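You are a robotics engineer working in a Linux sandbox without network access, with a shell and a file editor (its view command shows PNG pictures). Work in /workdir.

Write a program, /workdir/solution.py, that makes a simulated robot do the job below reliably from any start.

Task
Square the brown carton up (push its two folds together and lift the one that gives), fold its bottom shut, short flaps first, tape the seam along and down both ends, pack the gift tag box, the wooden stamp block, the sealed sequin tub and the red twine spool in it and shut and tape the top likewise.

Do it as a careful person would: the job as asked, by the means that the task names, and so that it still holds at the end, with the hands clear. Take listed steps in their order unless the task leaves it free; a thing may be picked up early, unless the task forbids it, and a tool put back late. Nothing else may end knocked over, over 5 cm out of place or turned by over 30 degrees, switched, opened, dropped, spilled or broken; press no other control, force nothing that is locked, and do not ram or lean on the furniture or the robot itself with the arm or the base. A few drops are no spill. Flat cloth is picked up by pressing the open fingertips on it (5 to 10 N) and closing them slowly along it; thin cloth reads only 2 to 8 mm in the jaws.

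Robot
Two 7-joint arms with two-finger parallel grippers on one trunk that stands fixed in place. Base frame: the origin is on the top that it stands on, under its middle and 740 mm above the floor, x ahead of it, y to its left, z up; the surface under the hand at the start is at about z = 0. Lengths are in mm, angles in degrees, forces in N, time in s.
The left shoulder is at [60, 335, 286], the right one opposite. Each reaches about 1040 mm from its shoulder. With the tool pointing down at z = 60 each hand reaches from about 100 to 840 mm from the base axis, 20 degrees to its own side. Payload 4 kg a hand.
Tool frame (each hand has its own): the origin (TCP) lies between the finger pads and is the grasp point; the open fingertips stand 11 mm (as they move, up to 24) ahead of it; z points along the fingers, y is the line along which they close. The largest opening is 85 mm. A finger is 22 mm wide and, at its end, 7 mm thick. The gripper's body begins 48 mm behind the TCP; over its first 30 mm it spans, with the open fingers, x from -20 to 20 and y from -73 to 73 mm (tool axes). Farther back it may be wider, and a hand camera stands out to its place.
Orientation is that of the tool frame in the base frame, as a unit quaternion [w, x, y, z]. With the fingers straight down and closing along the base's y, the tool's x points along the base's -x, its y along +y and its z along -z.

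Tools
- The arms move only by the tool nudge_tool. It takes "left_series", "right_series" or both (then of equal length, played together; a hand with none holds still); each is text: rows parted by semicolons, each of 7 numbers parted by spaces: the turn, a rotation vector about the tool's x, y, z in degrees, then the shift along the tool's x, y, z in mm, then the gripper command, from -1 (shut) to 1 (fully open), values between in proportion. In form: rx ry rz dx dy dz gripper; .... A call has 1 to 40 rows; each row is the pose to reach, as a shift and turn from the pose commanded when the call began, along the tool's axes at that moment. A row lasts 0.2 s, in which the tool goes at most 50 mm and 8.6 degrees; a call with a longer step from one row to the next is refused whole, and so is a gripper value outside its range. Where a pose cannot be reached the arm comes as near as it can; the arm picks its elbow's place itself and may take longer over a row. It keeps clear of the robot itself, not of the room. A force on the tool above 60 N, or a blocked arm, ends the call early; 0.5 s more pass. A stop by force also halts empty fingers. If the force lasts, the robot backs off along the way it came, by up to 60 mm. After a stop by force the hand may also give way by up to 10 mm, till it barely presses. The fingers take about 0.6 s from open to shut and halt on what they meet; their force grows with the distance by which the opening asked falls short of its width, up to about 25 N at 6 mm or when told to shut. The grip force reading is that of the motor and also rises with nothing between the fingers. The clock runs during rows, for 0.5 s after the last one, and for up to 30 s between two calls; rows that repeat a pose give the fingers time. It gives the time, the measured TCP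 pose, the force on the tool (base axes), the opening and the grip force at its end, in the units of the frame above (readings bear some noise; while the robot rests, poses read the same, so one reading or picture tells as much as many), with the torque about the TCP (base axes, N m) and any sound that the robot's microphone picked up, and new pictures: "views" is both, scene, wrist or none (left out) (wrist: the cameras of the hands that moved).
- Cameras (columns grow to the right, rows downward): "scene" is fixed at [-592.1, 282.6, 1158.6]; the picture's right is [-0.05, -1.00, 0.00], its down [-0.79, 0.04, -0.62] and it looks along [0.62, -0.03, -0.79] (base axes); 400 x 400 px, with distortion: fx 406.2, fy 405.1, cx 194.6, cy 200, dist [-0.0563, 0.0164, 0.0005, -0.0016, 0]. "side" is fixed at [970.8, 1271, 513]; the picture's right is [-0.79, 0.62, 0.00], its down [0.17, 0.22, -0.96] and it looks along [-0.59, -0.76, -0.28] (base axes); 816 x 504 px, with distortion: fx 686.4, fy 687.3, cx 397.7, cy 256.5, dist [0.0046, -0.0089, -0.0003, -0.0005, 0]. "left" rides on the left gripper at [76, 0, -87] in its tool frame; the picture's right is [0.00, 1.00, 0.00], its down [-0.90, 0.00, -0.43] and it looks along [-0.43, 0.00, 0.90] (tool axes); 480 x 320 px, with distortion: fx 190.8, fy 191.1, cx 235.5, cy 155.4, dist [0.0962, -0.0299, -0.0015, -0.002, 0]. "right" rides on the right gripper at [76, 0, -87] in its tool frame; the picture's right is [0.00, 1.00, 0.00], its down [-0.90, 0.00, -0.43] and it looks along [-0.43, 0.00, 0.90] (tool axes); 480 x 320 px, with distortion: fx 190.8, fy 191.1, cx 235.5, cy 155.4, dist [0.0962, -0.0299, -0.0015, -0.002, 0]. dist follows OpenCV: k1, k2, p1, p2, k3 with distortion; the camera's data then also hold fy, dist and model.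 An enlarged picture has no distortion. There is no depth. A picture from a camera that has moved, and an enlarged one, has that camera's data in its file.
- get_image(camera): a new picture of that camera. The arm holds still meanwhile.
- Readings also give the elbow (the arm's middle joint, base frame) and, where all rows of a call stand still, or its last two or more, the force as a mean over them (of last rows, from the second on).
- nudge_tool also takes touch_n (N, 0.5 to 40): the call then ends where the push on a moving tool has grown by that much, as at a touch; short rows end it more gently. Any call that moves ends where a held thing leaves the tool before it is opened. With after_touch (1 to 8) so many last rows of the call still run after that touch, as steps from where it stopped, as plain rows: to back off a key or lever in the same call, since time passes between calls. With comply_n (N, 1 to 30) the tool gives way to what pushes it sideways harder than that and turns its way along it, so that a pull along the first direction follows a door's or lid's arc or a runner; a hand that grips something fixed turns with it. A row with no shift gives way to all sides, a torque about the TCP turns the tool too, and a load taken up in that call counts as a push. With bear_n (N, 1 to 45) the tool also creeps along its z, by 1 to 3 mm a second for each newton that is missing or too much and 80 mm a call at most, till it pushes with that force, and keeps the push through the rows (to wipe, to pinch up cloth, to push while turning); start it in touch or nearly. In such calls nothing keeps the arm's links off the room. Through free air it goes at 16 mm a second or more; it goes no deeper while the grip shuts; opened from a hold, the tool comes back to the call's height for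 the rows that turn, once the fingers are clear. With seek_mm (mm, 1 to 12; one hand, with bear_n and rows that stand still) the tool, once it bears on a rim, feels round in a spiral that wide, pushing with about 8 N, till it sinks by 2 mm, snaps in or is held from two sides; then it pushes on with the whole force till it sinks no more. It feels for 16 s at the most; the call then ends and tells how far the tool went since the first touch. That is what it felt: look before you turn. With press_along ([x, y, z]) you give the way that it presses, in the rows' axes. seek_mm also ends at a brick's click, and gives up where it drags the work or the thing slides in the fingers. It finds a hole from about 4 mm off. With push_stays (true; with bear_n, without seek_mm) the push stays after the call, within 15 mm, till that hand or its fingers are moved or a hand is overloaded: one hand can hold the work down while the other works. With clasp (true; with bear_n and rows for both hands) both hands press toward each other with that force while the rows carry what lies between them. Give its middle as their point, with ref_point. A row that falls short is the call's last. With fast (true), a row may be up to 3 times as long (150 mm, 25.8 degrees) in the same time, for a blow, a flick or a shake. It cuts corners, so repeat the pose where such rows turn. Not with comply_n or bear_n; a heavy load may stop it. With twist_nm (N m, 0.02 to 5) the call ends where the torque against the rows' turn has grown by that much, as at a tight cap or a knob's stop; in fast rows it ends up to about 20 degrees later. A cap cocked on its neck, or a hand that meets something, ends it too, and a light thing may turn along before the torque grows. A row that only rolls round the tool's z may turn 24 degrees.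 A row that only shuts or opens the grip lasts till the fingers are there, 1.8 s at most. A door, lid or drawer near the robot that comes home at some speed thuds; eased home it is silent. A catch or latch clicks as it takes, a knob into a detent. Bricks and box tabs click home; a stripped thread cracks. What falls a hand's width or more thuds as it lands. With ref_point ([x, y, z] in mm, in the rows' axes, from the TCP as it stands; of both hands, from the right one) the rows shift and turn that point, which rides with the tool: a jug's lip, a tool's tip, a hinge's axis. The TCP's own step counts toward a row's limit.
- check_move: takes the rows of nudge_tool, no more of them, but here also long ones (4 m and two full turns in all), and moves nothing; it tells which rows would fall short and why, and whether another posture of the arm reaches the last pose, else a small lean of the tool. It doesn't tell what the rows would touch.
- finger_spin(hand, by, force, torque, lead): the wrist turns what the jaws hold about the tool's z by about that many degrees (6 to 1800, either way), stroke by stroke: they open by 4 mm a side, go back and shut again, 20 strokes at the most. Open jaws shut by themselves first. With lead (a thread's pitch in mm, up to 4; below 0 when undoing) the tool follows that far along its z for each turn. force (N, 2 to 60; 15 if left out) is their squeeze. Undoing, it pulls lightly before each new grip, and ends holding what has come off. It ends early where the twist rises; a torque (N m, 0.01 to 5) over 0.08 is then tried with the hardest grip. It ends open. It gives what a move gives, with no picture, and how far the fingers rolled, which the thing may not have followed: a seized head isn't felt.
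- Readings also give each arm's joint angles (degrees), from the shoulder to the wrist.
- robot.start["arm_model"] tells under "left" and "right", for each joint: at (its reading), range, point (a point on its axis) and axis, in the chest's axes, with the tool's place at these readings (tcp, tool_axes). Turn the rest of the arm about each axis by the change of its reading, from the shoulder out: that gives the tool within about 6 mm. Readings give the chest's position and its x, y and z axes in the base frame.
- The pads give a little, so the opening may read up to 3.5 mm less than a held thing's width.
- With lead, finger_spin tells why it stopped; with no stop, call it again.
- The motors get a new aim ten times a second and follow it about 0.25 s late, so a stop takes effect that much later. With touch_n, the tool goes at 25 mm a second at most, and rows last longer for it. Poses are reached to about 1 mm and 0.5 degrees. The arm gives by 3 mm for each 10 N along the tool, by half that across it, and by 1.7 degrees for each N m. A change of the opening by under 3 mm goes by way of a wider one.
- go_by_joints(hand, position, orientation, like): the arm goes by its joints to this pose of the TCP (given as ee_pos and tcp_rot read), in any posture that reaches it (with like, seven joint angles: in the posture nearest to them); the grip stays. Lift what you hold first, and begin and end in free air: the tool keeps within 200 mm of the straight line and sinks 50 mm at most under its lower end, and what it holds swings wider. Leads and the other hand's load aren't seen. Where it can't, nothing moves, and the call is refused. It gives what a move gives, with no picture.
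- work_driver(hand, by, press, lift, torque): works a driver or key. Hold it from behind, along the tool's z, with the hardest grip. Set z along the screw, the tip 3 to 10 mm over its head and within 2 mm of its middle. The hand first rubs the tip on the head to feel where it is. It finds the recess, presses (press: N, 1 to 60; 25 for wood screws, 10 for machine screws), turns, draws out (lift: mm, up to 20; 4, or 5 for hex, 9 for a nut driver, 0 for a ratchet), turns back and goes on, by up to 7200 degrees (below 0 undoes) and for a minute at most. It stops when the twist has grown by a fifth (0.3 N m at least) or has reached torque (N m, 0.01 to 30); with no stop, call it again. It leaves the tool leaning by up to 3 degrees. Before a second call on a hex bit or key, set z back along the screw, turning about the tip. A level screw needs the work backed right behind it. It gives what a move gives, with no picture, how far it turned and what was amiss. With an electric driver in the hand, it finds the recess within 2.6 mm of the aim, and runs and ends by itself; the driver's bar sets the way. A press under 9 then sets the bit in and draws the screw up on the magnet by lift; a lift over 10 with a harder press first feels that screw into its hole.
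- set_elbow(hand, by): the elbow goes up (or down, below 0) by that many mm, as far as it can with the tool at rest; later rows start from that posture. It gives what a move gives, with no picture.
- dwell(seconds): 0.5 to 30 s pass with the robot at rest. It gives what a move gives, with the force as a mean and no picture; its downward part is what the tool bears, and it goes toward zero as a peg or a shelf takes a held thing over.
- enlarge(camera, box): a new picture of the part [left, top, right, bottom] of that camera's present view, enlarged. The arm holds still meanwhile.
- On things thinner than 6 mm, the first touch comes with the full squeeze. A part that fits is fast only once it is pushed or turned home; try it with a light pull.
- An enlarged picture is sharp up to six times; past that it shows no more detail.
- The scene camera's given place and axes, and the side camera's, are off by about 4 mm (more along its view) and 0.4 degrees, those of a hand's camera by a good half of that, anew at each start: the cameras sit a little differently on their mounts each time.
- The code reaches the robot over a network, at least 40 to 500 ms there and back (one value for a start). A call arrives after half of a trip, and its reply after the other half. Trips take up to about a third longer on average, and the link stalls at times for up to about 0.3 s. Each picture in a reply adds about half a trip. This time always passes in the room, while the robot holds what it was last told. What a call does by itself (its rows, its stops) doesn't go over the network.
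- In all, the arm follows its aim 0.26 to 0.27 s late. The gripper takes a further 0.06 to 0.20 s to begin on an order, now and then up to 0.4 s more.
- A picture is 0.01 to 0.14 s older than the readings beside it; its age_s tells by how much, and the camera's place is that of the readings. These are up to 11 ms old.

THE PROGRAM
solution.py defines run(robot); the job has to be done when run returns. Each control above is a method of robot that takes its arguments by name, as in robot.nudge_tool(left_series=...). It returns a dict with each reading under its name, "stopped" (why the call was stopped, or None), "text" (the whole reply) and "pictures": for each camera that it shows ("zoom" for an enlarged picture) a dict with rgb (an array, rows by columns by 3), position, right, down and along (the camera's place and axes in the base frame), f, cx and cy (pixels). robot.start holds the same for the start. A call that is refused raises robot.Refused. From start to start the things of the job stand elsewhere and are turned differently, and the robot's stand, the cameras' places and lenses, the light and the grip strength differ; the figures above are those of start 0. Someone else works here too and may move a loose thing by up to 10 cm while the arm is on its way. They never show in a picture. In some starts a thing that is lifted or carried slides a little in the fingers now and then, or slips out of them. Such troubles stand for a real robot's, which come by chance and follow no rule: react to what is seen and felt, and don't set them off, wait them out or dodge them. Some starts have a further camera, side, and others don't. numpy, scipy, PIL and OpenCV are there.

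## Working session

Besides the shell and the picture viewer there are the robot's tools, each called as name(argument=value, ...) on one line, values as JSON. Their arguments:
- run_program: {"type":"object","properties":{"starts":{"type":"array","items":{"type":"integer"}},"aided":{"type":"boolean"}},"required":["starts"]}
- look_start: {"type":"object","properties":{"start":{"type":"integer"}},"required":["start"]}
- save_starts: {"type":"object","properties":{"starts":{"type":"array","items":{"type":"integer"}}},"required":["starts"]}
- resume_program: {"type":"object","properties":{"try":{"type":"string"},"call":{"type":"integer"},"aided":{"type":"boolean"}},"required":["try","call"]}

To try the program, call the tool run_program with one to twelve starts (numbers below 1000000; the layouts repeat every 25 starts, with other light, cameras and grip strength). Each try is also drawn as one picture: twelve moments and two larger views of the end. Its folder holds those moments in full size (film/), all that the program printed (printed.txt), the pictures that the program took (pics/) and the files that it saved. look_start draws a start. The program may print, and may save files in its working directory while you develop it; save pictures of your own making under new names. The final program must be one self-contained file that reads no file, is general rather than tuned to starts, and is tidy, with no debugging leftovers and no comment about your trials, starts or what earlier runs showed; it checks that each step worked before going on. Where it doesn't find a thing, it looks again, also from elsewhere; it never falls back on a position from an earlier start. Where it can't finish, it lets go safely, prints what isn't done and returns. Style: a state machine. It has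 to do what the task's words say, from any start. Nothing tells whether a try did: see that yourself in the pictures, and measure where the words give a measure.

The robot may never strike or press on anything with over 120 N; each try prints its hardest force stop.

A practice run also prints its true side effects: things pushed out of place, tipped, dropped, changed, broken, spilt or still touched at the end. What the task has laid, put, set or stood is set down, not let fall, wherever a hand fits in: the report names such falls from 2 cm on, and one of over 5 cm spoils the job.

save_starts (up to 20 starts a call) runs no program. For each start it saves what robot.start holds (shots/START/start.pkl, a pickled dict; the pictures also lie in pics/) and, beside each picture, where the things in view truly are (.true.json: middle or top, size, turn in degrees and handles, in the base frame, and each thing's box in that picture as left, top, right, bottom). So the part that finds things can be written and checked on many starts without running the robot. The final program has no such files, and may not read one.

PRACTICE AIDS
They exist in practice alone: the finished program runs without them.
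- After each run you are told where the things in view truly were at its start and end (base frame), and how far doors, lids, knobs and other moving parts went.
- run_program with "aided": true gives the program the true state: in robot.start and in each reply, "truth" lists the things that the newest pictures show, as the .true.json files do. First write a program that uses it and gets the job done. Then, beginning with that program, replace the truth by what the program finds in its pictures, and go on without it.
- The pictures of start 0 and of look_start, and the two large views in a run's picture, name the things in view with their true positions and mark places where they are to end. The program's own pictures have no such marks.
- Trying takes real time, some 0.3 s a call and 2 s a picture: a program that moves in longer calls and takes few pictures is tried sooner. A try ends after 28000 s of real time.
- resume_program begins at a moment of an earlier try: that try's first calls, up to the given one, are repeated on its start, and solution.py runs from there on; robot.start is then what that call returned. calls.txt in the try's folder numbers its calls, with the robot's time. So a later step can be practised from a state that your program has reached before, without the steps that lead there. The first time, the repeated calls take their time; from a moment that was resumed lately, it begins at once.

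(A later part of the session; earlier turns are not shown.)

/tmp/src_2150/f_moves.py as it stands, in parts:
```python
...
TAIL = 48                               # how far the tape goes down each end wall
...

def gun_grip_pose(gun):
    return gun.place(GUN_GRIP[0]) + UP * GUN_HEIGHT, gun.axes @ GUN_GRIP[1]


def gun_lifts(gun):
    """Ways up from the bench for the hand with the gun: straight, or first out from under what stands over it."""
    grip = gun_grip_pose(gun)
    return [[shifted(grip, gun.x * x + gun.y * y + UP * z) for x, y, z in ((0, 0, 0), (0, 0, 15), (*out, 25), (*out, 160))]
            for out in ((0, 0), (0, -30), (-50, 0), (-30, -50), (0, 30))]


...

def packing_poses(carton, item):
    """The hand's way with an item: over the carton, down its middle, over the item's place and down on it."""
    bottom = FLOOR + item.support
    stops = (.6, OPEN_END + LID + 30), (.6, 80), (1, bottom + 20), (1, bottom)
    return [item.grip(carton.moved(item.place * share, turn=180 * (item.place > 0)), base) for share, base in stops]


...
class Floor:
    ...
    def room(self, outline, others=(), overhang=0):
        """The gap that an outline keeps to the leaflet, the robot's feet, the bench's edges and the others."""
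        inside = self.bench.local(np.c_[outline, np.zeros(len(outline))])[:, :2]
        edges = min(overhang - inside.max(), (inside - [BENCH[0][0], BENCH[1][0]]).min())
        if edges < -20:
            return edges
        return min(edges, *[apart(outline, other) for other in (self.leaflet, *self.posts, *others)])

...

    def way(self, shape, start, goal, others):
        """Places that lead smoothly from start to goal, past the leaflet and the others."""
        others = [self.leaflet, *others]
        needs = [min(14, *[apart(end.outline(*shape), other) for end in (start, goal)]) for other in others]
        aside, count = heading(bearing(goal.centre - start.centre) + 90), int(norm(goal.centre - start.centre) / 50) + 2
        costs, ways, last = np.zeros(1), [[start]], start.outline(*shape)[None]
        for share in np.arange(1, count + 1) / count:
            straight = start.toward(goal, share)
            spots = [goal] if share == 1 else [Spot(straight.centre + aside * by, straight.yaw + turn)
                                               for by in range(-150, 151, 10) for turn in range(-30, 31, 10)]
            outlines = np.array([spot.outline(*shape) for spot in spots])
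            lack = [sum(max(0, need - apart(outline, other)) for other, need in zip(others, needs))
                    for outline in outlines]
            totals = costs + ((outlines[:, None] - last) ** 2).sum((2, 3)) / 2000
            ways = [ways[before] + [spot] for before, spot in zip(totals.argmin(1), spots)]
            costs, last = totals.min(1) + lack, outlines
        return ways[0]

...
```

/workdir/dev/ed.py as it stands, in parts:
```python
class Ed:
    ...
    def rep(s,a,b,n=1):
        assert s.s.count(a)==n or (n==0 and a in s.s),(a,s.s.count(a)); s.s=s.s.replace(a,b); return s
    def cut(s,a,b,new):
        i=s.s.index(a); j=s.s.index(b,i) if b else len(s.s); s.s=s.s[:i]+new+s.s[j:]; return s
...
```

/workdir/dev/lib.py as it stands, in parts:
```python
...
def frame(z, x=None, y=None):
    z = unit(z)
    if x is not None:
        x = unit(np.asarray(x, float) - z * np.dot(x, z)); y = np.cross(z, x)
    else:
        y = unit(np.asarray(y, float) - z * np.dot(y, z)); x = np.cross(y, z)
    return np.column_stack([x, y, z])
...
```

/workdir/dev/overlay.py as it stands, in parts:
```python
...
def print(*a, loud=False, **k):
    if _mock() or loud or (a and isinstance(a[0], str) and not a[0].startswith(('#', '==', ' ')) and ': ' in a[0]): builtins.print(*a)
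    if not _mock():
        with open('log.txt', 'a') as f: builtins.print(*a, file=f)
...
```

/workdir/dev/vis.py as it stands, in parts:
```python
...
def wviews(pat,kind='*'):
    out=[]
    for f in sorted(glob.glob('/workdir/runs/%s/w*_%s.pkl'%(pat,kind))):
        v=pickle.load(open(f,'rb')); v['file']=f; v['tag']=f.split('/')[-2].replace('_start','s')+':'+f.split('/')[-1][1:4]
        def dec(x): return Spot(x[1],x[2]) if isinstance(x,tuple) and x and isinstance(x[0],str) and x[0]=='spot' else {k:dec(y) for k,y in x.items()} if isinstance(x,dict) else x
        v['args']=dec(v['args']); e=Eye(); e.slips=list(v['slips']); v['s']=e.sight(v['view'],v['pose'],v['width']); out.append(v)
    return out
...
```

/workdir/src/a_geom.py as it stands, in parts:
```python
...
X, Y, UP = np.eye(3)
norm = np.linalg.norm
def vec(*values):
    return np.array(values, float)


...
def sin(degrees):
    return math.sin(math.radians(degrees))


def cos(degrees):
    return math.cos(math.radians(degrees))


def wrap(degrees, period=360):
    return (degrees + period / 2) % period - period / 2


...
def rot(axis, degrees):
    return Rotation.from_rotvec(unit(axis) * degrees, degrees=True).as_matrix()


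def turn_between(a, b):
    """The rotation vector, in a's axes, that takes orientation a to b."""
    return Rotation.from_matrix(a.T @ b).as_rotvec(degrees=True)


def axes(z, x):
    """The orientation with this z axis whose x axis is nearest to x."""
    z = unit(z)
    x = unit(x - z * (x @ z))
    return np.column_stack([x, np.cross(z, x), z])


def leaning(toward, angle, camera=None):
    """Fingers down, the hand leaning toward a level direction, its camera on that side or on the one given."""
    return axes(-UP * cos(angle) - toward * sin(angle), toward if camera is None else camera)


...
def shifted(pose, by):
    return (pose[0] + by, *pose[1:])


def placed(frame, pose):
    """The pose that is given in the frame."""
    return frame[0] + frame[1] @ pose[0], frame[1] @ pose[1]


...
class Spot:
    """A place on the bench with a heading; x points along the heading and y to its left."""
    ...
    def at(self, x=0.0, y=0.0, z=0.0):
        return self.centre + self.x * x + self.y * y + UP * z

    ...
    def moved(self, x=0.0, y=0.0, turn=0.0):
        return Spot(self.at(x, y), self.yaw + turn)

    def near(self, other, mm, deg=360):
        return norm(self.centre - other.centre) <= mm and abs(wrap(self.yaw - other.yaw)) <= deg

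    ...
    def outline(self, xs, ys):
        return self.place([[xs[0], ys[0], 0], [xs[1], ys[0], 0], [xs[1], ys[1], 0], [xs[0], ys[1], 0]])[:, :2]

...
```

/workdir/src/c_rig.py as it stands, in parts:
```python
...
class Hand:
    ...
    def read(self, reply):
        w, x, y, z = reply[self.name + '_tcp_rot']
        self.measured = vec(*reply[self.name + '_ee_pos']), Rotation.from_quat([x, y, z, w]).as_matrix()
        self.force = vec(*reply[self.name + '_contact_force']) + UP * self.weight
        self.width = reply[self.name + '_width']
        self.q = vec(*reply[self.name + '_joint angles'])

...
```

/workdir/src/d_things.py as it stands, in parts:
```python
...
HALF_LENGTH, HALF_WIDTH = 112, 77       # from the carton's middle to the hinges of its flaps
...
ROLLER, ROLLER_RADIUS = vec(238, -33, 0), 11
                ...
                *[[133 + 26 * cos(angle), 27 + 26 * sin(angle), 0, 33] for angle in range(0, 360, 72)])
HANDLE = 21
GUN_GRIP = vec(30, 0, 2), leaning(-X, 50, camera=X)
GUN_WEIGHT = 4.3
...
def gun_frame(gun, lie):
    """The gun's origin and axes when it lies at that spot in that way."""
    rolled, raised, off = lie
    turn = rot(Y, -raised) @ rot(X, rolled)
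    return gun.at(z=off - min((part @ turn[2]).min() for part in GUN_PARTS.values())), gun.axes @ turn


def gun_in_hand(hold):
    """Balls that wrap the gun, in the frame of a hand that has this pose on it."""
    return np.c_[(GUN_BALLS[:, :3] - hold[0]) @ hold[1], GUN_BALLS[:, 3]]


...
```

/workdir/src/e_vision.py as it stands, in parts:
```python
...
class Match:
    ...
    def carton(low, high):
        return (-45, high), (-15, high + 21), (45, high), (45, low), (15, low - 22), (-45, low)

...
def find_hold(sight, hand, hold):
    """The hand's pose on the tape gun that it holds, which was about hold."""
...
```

```bash
cd /workdir && cat > dev/t.py <<'EOF'
exec(open('/workdir/dev/vis.py').read())
V=wviews('07[01]*','put_gun_down')+wviews('07[01]*','tape')+wviews('07[01]*','hold_seam')+wviews('07[01]*','check_tape')[:0]
print(len(V))
n=0
for v in V:
    if v['hand']!='left' or not 15<v['width']<27: continue
    t=v['truth'].get('teal tape gun')
    t0=time.time(); h=find_hold(v['s'],v['pose'],GUN_GRIP); dt=time.time()-t0
    if t is None: print(v['tag'],'no truth'); continue
    P=v['pose']; th=(vec(*t['handles'][0])-P[0])@P[1]; tc=(vec(*t['centre'])-P[0])@P[1]
    if h is None: print(v['tag'],v['kind'],'NONE',th,tc); continue
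    roller=(ROLLER-h[0])@h[1]-(ROLLER-GUN_GRIP[0])@GUN_GRIP[1]
    print(v['tag'],v['kind'][:4],'roller(gun axes)',GUN_GRIP[1]@roller,'turn',turn_between(h[1].T,GUN_GRIP[1].T),'| true handle',GUN_GRIP[1]@(th-[-23,0,-23.5]),'centre',GUN_GRIP[1]@(tc-[37,-17,47.5]),'%.1fs'%dt)
EOF
python3 dev/t.py 2>&1 | sed 's/  */ /g' | head -100
```

```text
243
070s100:189 put_ roller(gun axes) [-1.3 -4. 5.6] turn [0. 1.4 0.7] | true handle [ 0.4 0.6 -0.5] centre [0.6 0.1 2.9] 0.3s
070s100:424 put_ roller(gun axes) [-2. -6.1 10. ] turn [0. 2.1 1.2] | true handle [0.3 0.3 1.5] centre [ 0.7 -1. 5.3] 0.3s
070s102:211 put_ roller(gun axes) [-2.8 -5.8 5.5] turn [0. 1.2 1.3] | true handle [-1.2 0.2 -0.7] centre [-0.5 -0.9 2.5] 0.3s
070s102:433 put_ roller(gun axes) [-4.8 -6.7 6.8] turn [0. 1.3 1.3] | true handle [-2.8 0.5 0.2] centre [-1.9 -1.2 3.7] 0.2s
070s103:192 put_ roller(gun axes) [-1.7 -3.7 0.3] turn [-0. -0. 0.8] | true handle [-0.3 0.4 -1.4] centre [-0. -0.3 0.7] 0.3s
070s103:425 put_ roller(gun axes) [-0.4 -4.5 -0.2] turn [-0. -0.2 1.1] | true handle [ 1. -0.2 -0.2] centre [ 2.2 -0.5 1.5] 0.3s
070s107:183 put_ roller(gun axes) [-0.9 -4.7 11.1] turn [0. 2.3 1. ] | true handle [-0. 1. -0.2] centre [ 0. -1. 4.6] 0.2s
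070s107:426 put_ roller(gun axes) [-0.7 -2.8 4. ] turn [0. 0.7 0.7] | true handle [ 0. 0. -1.5] centre [0.4 0.4 1.9] 0.2s
070s108:185 put_ roller(gun axes) [-1. -2.9 0.3] turn [0. 0.5 0.6] | true handle [ 0.4 0.7 -3.4] centre [ 1.1 -0. 0.1] 0.2s
070s108:391 put_ roller(gun axes) [0.1 1.7 6.6] turn [-0. 1.6 -0.8] | true handle [ 0.4 -0.1 1.8] centre [0.6 1.5 1.3] 0.2s
070s108:433 put_ roller(gun axes) [-1.9 -1. 4. ] turn [-0. 1. -0.2] | true handle [-0.7 -0.1 0.1] centre [ 0.2 0.2 -0.3] 0.2s
070s108:488 put_ roller(gun axes) [ 0.6 -0.2 -1.9] turn [ 0. -0.6 -0.4] | true handle [-0.4 -0.4 1.3] centre [0.5 0.2 1.5] 0.2s
070s109:174 put_ roller(gun axes) [-0.4 -2.9 -2.7] turn [-0. -0.4 0.5] | true handle [ 0.9 -0.2 -1.3] centre [ 2. -0.6 0.6] 0.2s
070s109:409 put_ roller(gun axes) [-0.8 -2.2 -3.5] turn [-0. -0.6 0.5] | true handle [ 0.1 0.7 -0.8] centre [ 1.2 0.2 -0.1] 0.2s
070s110:207 put_ roller(gun axes) [ 0.2 -2.1 2.8] turn [0. 0.8 0.3] | true handle [ 2.4 0.4 -1.9] centre [ 2.7 -0.4 1.2] 0.2s
070s110:443 put_ roller(gun axes) [-1.5 -4.1 10.6] turn [0. 2.6 0.7] | true handle [ 0.6 0.3 -0.9] centre [ 1. -0.4 4.5] 0.2s
070s112:170 put_ roller(gun axes) [-2.3 -3.9 0.5] turn [0. 0.4 1. ] | true handle [-1.4 0.7 -3.3] centre [-0.3 0.6 -1. ] 0.2s
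070s112:410 put_ roller(gun axes) [-2.1 -3.8 3.5] turn [0. 0.3 0.9] | true handle [-1.7 -0.1 -0.3] centre [ 0.1 -0.4 1.9] 0.2s
070s123:200 put_ roller(gun axes) [-1.9 -4.1 7.3] turn [0. 1.8 0.7] | true handle [0.1 0.5 0.3] centre [ 1.2 -0.7 4.1] 0.2s
070s123:435 put_ roller(gun axes) [-1.1 -3.1 6. ] turn [0. 1.5 0.5] | true handle [-0.3 -0.1 -0.9] centre [ 0.9 -0.3 3. ] 0.2s
071s101:190 put_ roller(gun axes) [-1.9 -4.7 1.4] turn [0. 0. 1.1] | true handle [-0.5 0.7 -0.7] centre [-0.9 -0.2 1.8] 0.2s
071s101:420 put_ roller(gun axes) [ 2.3 -3.6 -0.9] turn [-0. -0.6 0.6] | true handle [2.1 0.4 1.2] centre [ 2.8 -0.1 1.9] 0.2s
071s108:214 put_ roller(gun axes) [-2.8 -3. -0.6] turn [-0. -0.1 0.6] | true handle [-0.6 0.2 -1.6] centre [-0.3 0.3 0.8] 0.2s
071s108:439 put_ roller(gun axes) [ 1.1 -3.9 5.2] turn [0. 1.1 0.7] | true handle [ 2.1 0.1 -0.1] centre [ 2.8 -0.4 3.7] 0.2s
071s108:540 put_ roller(gun axes) [-2.5 -4.5 6.4] turn [0. 1.5 1. ] | true handle [-0.8 0.1 -0.3] centre [ 0.3 -0.7 3.6] 0.2s
071s113:174 put_ roller(gun axes) [-2. -4.8 2.5] turn [0. 0.2 1.1] | true handle [ 0.1 -0.3 0.4] centre [ 0.8 -1.1 2.3] 0.2s
071s113:415 put_ roller(gun axes) [ 0.3 -3.6 5.3] turn [0. 0.9 0.9] | true handle [ 2.2 0.4 -0.8] centre [ 2.4 -0.3 2.8] 0.2s
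071s114:169 put_ roller(gun axes) [-0. -3.5 -6. ] turn [-0. -1.7 0.7] | true handle [ 0.5 0.7 -0.5] centre [ 1.9 -0.6 -1. ] 0.2s
071s114:392 put_ roller(gun axes) [ 1.5 -1. -2.4] turn [-0. -0.4 0.2] | true handle [ 2.2 0.2 -2. ] centre [ 2.5 0.4 -0.7] 0.3s
071s115:184 put_ roller(gun axes) [-1.3 -5. 19.5] turn [0. 4.4 1.1] | true handle [-0.3 0.2 0.3] centre [ 0.5 -0.5 8.5] 0.3s
071s115:413 put_ roller(gun axes) [-4.2 -5.5 14. ] turn [0.1 3.9 1.5] | true handle [-2. 0.7 -4. ] centre [-1.6 -0.6 4.2] 0.2s
071s116:200 put_ roller(gun axes) [-0.7 -4.1 6. ] turn [0. 1.2 0.7] | true handle [ 0.7 0.3 -1. ] centre [1.8 0.2 1.6] 0.2s
071s116:460 put_ roller(gun axes) [-1.7 -2.1 4.6] turn [-0. 0.5 -0.2] | true handle [-1.2 0.7 -0.8] centre [-1. -0.1 2.4] 0.2s
071s117:180 put_ roller(gun axes) [-2.5 -4.2 5.4] turn [0. 1.2 1. ] | true handle [-1. 0.5 -0.6] centre [-0.4 -1.4 2.9] 0.2s
071s119:176 put_ roller(gun axes) [-3.1 -2.9 1.7] turn [0. 0.4 0.8] | true handle [-1.1 0.4 -1.4] centre [0.3 0.3 1.7] 0.2s
071s119:406 put_ roller(gun axes) [-2.6 -2.3 -0.3] turn [-0. -0.1 0.5] | true handle [-1. -0.1 -2. ] centre [-1.1 -0.2 1.1] 0.3s
071s120:175 put_ roller(gun axes) [-2.9 -5.1 4.9] turn [0. 1.1 1.2] | true handle [-1.2 -0.1 0.2] centre [ 0. -0.5 2.6] 0.2s
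071s120:408 put_ roller(gun axes) [-2.9 -4.4 5.2] turn [0. 1.1 1.2] | true handle [-0.8 -0. -0.8] centre [ 0. -0.5 3.1] 0.3s
071s121:176 put_ roller(gun axes) [-3.1 -5.7 5.2] turn [0. 1. 1.4] | true handle [-0.6 0.5 -0.6] centre [ 0.9 -0.4 3.1] 0.2s
071s121:412 put_ roller(gun axes) [-2.7 -4.5 9. ] turn [0. 1.9 0.9] | true handle [ 0. 0.7 -1. ] centre [ 0. -0.6 4.7] 0.3s
071s122:251 put_ roller(gun axes) [-0.2 -5.2 9.4] turn [0. 2.2 1. ] | true handle [1.3 0.2 0.1] centre [ 2.1 -0.7 3.9] 0.3s
071s122:483 put_ roller(gun axes) [ -4. -3.3 -12.4] turn [-0. -3.3 0.8] | true handle [-1.7 0.7 -1. ] centre [-1.1 -0.3 -4.5] 0.3s
070s100:159 tape roller(gun axes) [-1. 1.2 -2.4] turn [ 0. -0.4 -0.6] | true handle [ 0. 0.2 -0.6] centre [0. 0.1 0. ] 0.3s
070s100:396 tape roller(gun axes) [-0.2 2.3 0. ] turn [ 0. -0.1 -0.9] | true handle [-0.2 0.5 1.7] centre [0.4 1.2 2. ] 0.3s
070s102:181 tape roller(gun axes) [-1.5 1.5 5.2] turn [-0. 1.6 -1. ] | true handle [-1. 0.4 0.6] centre [-1.3 1.2 -0. ] 0.5s
070s102:405 tape roller(gun axes) [-2.8 -0.5 -0.9] turn [ 0. -0.5 -0.5] | true handle [-2.8 0.3 1.4] centre [-2.8 0.4 0.8] 0.3s
070s103:163 tape roller(gun axes) [-0.6 -0.2 -5.1] turn [ 0. -1.1 -0.3] | true handle [-0.1 0.1 -0.6] centre [ 0.5 1.3 -1.1] 0.4s
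070s103:398 tape roller(gun axes) [ 0.1 0.1 -3.2] turn [ 0. -1. -0.3] | true handle [0.9 0.1 0.9] centre [1.9 0.5 0.3] 0.4s
070s107:154 tape roller(gun axes) [ 0.4 1.3 -2.5] turn [ 0. -1. -0.8] | true handle [-0.4 -0.4 1. ] centre [ 0.2 0.7 -0. ] 0.3s
070s107:396 tape roller(gun axes) [-2. 0.5 5.2] turn [-0. 1.3 -0.7] | true handle [-0.9 -0.7 0.2] centre [-0.3 0.3 -1.1] 0.5s
070s108:158 tape roller(gun axes) [ 1.2 -0.1 -6.4] turn [ 0. -1.2 -0.6] | true handle [ 0.9 0.1 -2.4] centre [ 0.9 0.1 -2. ] 0.3s
070s109:147 tape roller(gun axes) [ 1.5 0.8 -6.3] turn [ 0. -1.2 -0.8] | true handle [ 1.2 0.3 -0.5] centre [ 1.3 0.2 -1. ] 0.4s
070s109:381 tape roller(gun axes) [ 1.1 0.7 -5.8] turn [ 0. -1.2 -0.8] | true handle [ 0.6 0. -0.3] centre [ 0.7 -0.2 -0.6] 0.4s
070s110:179 tape roller(gun axes) [ 2.9 1.4 -3. ] turn [ 0. -0.5 -0.9] | true handle [ 2.4 -0.3 -0.5] centre [ 2.9 0.8 -0.2] 0.3s
070s110:413 tape roller(gun axes) [ 1.3 1.3 -2.2] turn [ 0. -0.6 -0.9] | true handle [ 0.7 -0.4 0.8] centre [1.3 0.5 1.2] 0.5s
070s112:141 tape roller(gun axes) [ 1.3 2.2 -1.2] turn [ 0. -0.1 -1.1] | true handle [-0.7 -0.1 0. ] centre [-0.1 0.9 -0.2] 0.3s
070s112:382 tape roller(gun axes) [-0.4 1. -1.7] turn [ 0. -0.6 -0.9] | true handle [-1. -0.5 0.2] centre [-0.4 0.6 0.2] 0.4s
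070s123:170 tape roller(gun axes) [-0.1 -1.1 -5.6] turn [ 0. -1.6 -0.4] | true handle [-0. -0.2 1.2] centre [ 0.4 -0.8 0. ] 0.3s
070s123:405 tape roller(gun axes) [ 1.2 0.2 -5.2] turn [ 0. -1.4 -0.8] | true handle [ 0.6 -0.2 0.3] centre [ 0.6 -0.2 -0.4] 0.3s
071s101:163 tape roller(gun axes) [-2.1 0.4 5.8] turn [-0. 1.7 -0.7] | true handle [-1.4 0.2 -0.5] centre [-0.5 0.6 0.3] 0.3s
071s101:393 tape roller(gun axes) [0.2 1.5 6.3] turn [-0. 1.3 -0.9] | true handle [ 1.6 -0.1 2. ] centre [2.2 0.6 1. ] 0.3s
071s108:185 tape roller(gun axes) [-2. -0.7 3.5] turn [-0. 1.3 -0.3] | true handle [-1.1 -0.1 -1.3] centre [-0.2 0.6 -0.7] 0.3s
071s108:413 tape roller(gun axes) [ 3.3 0.4 -4.3] turn [ 0. -1.2 -0.7] | true handle [2.6 0.4 1.6] centre [2.4 0.5 0. ] 0.3s
071s108:510 tape roller(gun axes) [-2.3 -0.4 4.1] turn [-0. 1.1 -0.4] | true handle [-1. -0.1 -0.1] centre [-1. 0.1 -0.2] 0.4s
071s113:146 tape roller(gun axes) [ 0.8 -0.8 -0.2] turn [-0. 0. -0.2] | true handle [-0.2 0.6 1. ] centre [0.1 0.3 1.2] 0.4s
071s113:386 tape roller(gun axes) [ 2.8 -0.2 -1.6] turn [ 0. -0.2 -0.4] | true handle [ 2.2 -0. 0.1] centre [ 2.2 0. -0.8] 0.3s
071s114:141 tape roller(gun axes) [ 0.7 2.8 -9.4] turn [ 0. -2.4 -1. ] | true handle [ 0.6 0.4 -0.1] centre [ 0.4 0.7 -2.2] 0.3s
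071s114:367 tape roller(gun axes) [ 1.8 1.5 -3.3] turn [ 0. -0.8 -0.7] | true handle [ 2. 0.1 -1.4] centre [ 2. 0.1 -0.6] 0.3s
071s115:154 tape roller(gun axes) [ 1.6 1.8 -0.5] turn [ 0. -0.8 -0.9] | true handle [ 0.3 -0. 2.9] centre [1.2 0.5 1.8] 0.3s
071s115:382 tape roller(gun axes) [-1.2 0.3 -1.6] turn [ 0. -0.3 -0.4] | true handle [-1.4 0.1 -0.4] centre [-1.7 0.6 -1. ] 0.3s
071s116:173 tape roller(gun axes) [ 1.2 -0. -1.4] turn [ 0. -0.2 -0.6] | true handle [ 1. -0.4 -0.2] centre [ 1.6 0.7 -0.6] 0.3s
071s116:430 tape roller(gun axes) [-2.1 -1.1 -1.1] turn [ 0. -0.6 -0.1] | true handle [-1.1 0.2 0.7] centre [-1.1 0. -0.3] 0.4s
071s117:150 tape roller(gun axes) [-0.8 1.3 -2.8] turn [ 0. -0.6 -0.9] | true handle [-1.4 -0. 0.6] centre [-1.5 0.2 0.6] 0.4s
071s119:146 tape roller(gun axes) [-2. 1.2 3.2] turn [-0. 0.9 -0.6] | true handle [-1.2 -0.3 0.9] centre [-0.2 -0.1 0. ] 0.3s
071s119:377 tape roller(gun axes) [-1.6 -0.9 -5.4] turn [ 0. -1.2 -0.2] | true handle [-2.1 0.1 -0.6] centre [-0.8 0.1 -0.4] 0.3s
071s120:146 tape roller(gun axes) [-0. 0.5 -2.2] turn [ 0. -0.3 -0.7] | true handle [-1.7 0.3 0.6] centre [-1.7 0.4 0.2] 0.3s
071s120:379 tape roller(gun axes) [ 0.1 1.4 -2.1] turn [ 0. -0.3 -0.7] | true handle [-1. -0.1 -0.2] centre [-0.4 0.9 0. ] 0.3s
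071s121:148 tape roller(gun axes) [ 0.6 0.2 -1. ] turn [ 0. -0.1 -0.7] | true handle [-0.2 0.1 0.6] centre [-0.2 0.3 0.4] 0.3s
071s121:383 tape roller(gun axes) [-1.4 -0.8 8.9] turn [-0. 2.4 -0.4] | true handle [-0.4 -0.2 0.7] centre [0.5 0.1 0.9] 0.3s
071s122:222 tape roller(gun axes) [ 1.5 0.8 -1.4] turn [ 0. -0.2 -0.7] | true handle [ 1. 0. -0.] centre [ 1.7 0.9 -0.4] 0.4s
071s122:454 tape roller(gun axes) [ -2.7 0.8 -19.3] turn [ 0. -4.7 -0.6] | true handle [-2.3 0.1 -0.6] centre [-1.5 0.9 -6.7] 0.4s
```

```bash
cd /workdir && cat > dev/e4.py <<'EOF'
exec(open('/workdir/dev/ed.py').read())
with Ed('src/d_things.py') as e:
    e.rep("""HANDLE = 21
GUN_GRIP""", """HANDLE = 21, 28                         # its width and its height
GUN_GRIP""")
    e.rep("""def gun_in_hand(hold):""", '''def side_of(lie):
    return round(lie[0] / 90) % 4


def gun_holds(lie):
    """Poses of the hand on the gun's handle from above, in the gun's frame. The first of a flat gun is to tape with."""
    upright = rot(X, -90 * side_of(lie))
    leans = (50, 1), (25, 1), (25, -1), (0, 1), (0, -1), (-20, 1), (-20, -1)
    low = gun_frame(Spot((0, 0), 0), lie)[0][2] + 30 * sin(lie[1])
    return [(upright @ vec(30, 0, max(2, 28 - low)), upright @ leaning(-X, lean, camera=X * side)) for lean, side in leans]


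def gun_in_hand(hold):''')
with Ed('src/f_moves.py') as e:
    e.cut("def gun_grip_pose(gun):", "def packing_poses", '''def gun_lifts(gun, lie, hold):
    """Ways up from the bench for the hand with the gun: straight, or first out from under what stands over it."""
    grip = placed(gun_frame(gun, lie), hold)
    return [[shifted(grip, gun.x * x + gun.y * y + UP * z) for x, y, z in ((0, 0, 0), (0, 0, 15), (*out, 25), (*out, 160))]
            for out in ((0, 0), (0, -30), (-50, 0), (-30, -50), (0, 30))]


def roller_pose(carton, x, z, lean, tilt, hold):
    """The hand's pose with the gun's roller there over the seam, its handle leaning forward and tilted back."""
    gun = rot(carton.x, tilt) @ axes(carton.y, -UP * cos(lean) - carton.x * sin(lean))
    return placed((carton.at(x, 0, z) - gun @ ROLLER, gun), hold)


def stroke_poses(carton, lid, tilt, hold):
    """The first half of the tape gun's stroke: up the near end wall and along the seam."""
    wall, top = HALF_LENGTH + ROLLER_RADIUS, lid + ROLLER_RADIUS
    points = ((-wall - 30, lid, -30), (-wall, lid - TAIL, -30), (-wall, top, -24), (-104, top, -19), (-85, top, -15),
              (-65, top, -10), (0, top, 0))
    return [roller_pose(carton, *point, tilt, hold) for point in points]


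''')
    e.rep('''    def way(self, shape, start, goal, others):''', '''    def clearings(self, shape, near, others):
        """Places all over the bench that keep well clear of the others, the nearest first."""
        spots = [self.bench.moved(x, y, turn) for x in range(-1200, 0, 80) for y in range(-700, 0, 80)
                 for turn in range(0, 360, 30)]
        spots.sort(key=lambda spot: norm(spot.centre - near.centre) + abs(wrap(spot.yaw - near.yaw)))
        return (spot for spot in spots if self.room(spot.outline(*shape), others) > 20)

    def way(self, shape, start, goal, others):''')
EOF
python3 dev/e4.py && grep -n "HANDLE\|GUN_IN_HAND\|gun_grip_pose\|gun_lifts\|gun_solids\|GUN_GRIP" src/*.py dev/overlay.py dev/dry.py dev/gp.py; cat dev/dry.py; cat dev/dr.sh
```

```text
src/d_things.py:31:HANDLE = 21, 28                         # its width and its height
src/d_things.py:32:GUN_GRIP = vec(30, 0, 2), leaning(-X, 50, camera=X)
src/d_things.py:121:def gun_solids(gun, lie):
src/f_moves.py:99:def gun_lifts(gun, lie, hold):
src/g_job.py:31:            scenery['gun'] = gun_solids(self.gun)
src/g_job.py:131:        grip, middle = (*gun_grip_pose(self.gun), OPEN), self.gun.at(100)
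src/g_job.py:352:            hand, gun_lifts(gun), enough=-10, least=-10, ignoring=('gun', 'other arm'), shape=hand_balls(52)) is not None
src/g_job.py:356:        grip = gun_grip_pose(gun)
src/g_job.py:362:        if abs(hand.width - HANDLE) > 5:
src/g_job.py:364:        hand.load, hand.weight, self.gun = GUN_IN_HAND, GUN_WEIGHT, None
src/g_job.py:369:        rig.go(hand, *rig.choose(hand, gun_lifts(gun), enough=15, least=-30, like=hand.q)[1:], mm=15)
src/g_job.py:373:        ways = [way[::-1] for way in gun_lifts(spot)]
src/g_job.py:424:        if self.left.load is GUN_IN_HAND or self.right.load is GUN_IN_HAND:
src/g_job.py:466:                if hand.load is GUN_IN_HAND:
src/g_job.py:721:                             shape=np.r_[hand_balls(HANDLE), GUN_IN_HAND])
src/g_job.py:811:        self.lay_gun(self.left if self.left.load is GUN_IN_HAND else self.right, self.gun_rest)
dev/overlay.py:118:            if h.weight: h.load = GUN_IN_HAND
dev/gp.py:6:            call=int(f.split('/')[-1][3:6]); job,m=load_mem(run,call); setq(job,*lastq(run,call)); h=job.left; h.load=GUN_IN_HAND; h.opening=0; job.rig.robot.w['left']=h.width=21
dev/gp.py:17:            P=[p for p in track([p[:2] for p in rec])]; C=np.array([p[0]+p[1]@((vec(97,15,0)-GUN_GRIP[0])@GUN_GRIP[1]) for p in P])
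dev/gp.py:18:            tilt=np.degrees(np.arccos([(p[1]@GUN_GRIP[1].T)[2,2].clip(-1,1) for p in P])); L=job.bench.local(C)
exec(open('/workdir/dev/off.py').read())
TRUTH,VERBOSE,TRIES,STOP,RESUME,STATE=True,'-v' in sys.argv,2,None,'',None
exec(compile(open('/workdir/dev/overlay.py').read(),'overlay','exec'))
import io, contextlib, types
def M(spot,*shape): return types.SimpleNamespace(spot=spot,shape=shape,share=1,worth=1,count=1)
J=lambda: DEV['job']; S=lambda: DEV['entered'][-1]
Rig.sight=lambda s,h: 1; Worker.mind_leaflet=lambda s,x: None; Eye.sight=lambda *a: None
find_bench=lambda s,f: M(true_bench(DEV['truth'],DEV['i']))
find_leaflet=lambda s,g,r=0: M(J().leaflet or _spot('carton leaflet',180))
find_sleeve=lambda s,g,r=0,angles=(0,): M(J().carton or _spot('brown carton',180),angles[0])
find_tray=lambda s,g=None: M(g or _spot('order tray'))
find_item=lambda s,it,g,r=0: M(J().items.get(it.name) or _spot(it.name))
def find_gun(s,g=None,share=0):
    if g: return M(g)
    g=pickle.load(open('/workdir/dev/guns.pkl','rb')).get(DEV['i'])
    return M(Spot(*g) if g else Spot((90, -565), 0) if J().bench.yaw > 70 else Spot((-213, -23), -45))
find_carton=lambda s,g,st,fl: M(g,*fl)
find_tilt=lambda *a: 0
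taped=lambda *a: True
_move=Rig.move
def move(self,paths,mm=45,deg=8,**o):
    job=J()
    if 'touch_n' in o and (S() in ('clear_tray','return_tray','shift_leaflet','pick','roll','centre_carton','fold_short','recover') or 'gun' in S() or S()=='stow' and o['touch_n']==6): return _move(self,paths,mm,deg)
    if 'touch_n' in o:
        h,(p,)=next(iter(paths.items())); share={'tape':.5,'square_up':.35,'place_flat':.93,'make_way':.93}.get(S(),.7); self.heard.append('rip')
        _move(self,{h:[(h.pose[0]+(p[0]-h.pose[0])*share,p[1])]},mm,deg); h.width=job.to_pack()[0].size[1] if S()=='stow' else h.width; return True
    if 'push_stays' in o: job.right.force=UP*24; return False
    if 'press_along' in o:
        h=job.right; _move(self,{h:[shifted(h.pose,UP*54+job.carton.x*15)]}); return False
    r=_move(self,paths,mm,deg)
    if S() in('roll','centre_carton'): job.left.force=job.carton.x*8; job.right.force=-job.carton.x*8
    if S()=='square_up': job.right.force=-job.carton.x*8
    return r
Rig.move=move
Worker.press=lambda *a: 0.
_grip=Rig.grip
def grip(self,h,o):
    _grip(self,h,o)
    if o==0 and 'gun' in S(): h.width=21
    if o==0 and 'tray' in S(): h.width=3
    if o==0 and S()=='pick': h.width=J().to_pack()[0].size[1]
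Rig.grip=grip
LOG=[]
_travel=Rig.travel
def travel(self,h,poses,**k):
    t=self.robot.t; c=self.robot.calls; r=self.rate(h,poses,**k); room=max((x[1] for x in r),default=-99)
    w=why(self,h,poses,k.get('ignoring',()),k.get('shape'),k.get('like'),k.get('later',())) if room<7 else ''
    try: _travel(self,h,poses,**k)
    finally:
        if w or self.robot.t-t>22 or '-a' in sys.argv: LOG.append('   %s %s room %.0f t %.0f calls %d %s'%(S(),h.name,room,self.robot.t-t,self.robot.calls-c,w))
Rig.travel=travel
for i in [int(a) for a in sys.argv[1:] if a.isdigit()]:
    DEV.update(i=i,n=0,truth={},entered=[],troubles=0); LOG.clear(); t=time.time(); out=io.StringIO()
    with contextlib.redirect_stdout(sys.stdout if VERBOSE else out): run(Mock(i))
    L=out.getvalue().split('\n'); j=DEV['job']
    print(i,'cpu %.0f'%(time.time()-t),[l for l in L if ': ' in l and 'truth' not in l or '== over' in l or 'short by' in l or l.startswith('tilt') and 'spin' not in l]); print('\n'.join(LOG),flush=True)
#!/bin/bash
# dr.sh [flags] layouts... : dry runs on two cores
cd /workdir; F=(); L=(); for a in "$@"; do [[ $a == -* ]] && F+=($a) || L+=($a); done
export OMP_NUM_THREADS=1 OPENBLAS_NUM_THREADS=1
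printf '%s\n' "${L[@]}" | xargs -P2 -I{} sh -c "timeout 280 python3 dev/dry.py {} ${F[*]} > /tmp/dry{}.txt 2>&1"
for i in "${L[@]}"; do cut -c1-260 /tmp/dry$i.txt; done
```

```bash
cd /workdir; ls runs/071_start117 | head -20; ls runs/071_start117 | grep -v pkl; cat runs/071_start117/printed.txt | tail; grep -il "someone\|co-worker\|coworker" -r runs/*/*.txt runs/*/*.json 2>/dev/null | head
```

```text
calls.txt
film
film.png
log.txt
mem000_survey.pkl
mem011_review.pkl
mem011_seek_gun.pkl
mem016_clear_tray.pkl
mem016_review.pkl
mem031_clear_tray.pkl
mem034_place_flat.pkl
mem047_place_flat.pkl
mem052_square_up.pkl
mem070_check_square.pkl
mem075_roll.pkl
mem089_review.pkl
mem092_fold_short.pkl
mem099_review.pkl
mem101_fold_long.pkl
mem128_review.pkl
calls.txt
film
film.png
log.txt
pics
printed.txt
s374_trouble.png
s448_trouble.png
s526_trouble.png
s584_trouble.png
solution.py
hold_seam: the load slipped out of the fingers
seek_gun: cannot find the tape gun
seek_gun: cannot find the tape gun
seek_gun: cannot find the tape gun
== over at call 584, t 1558 recover MB 547 cpu 330
```

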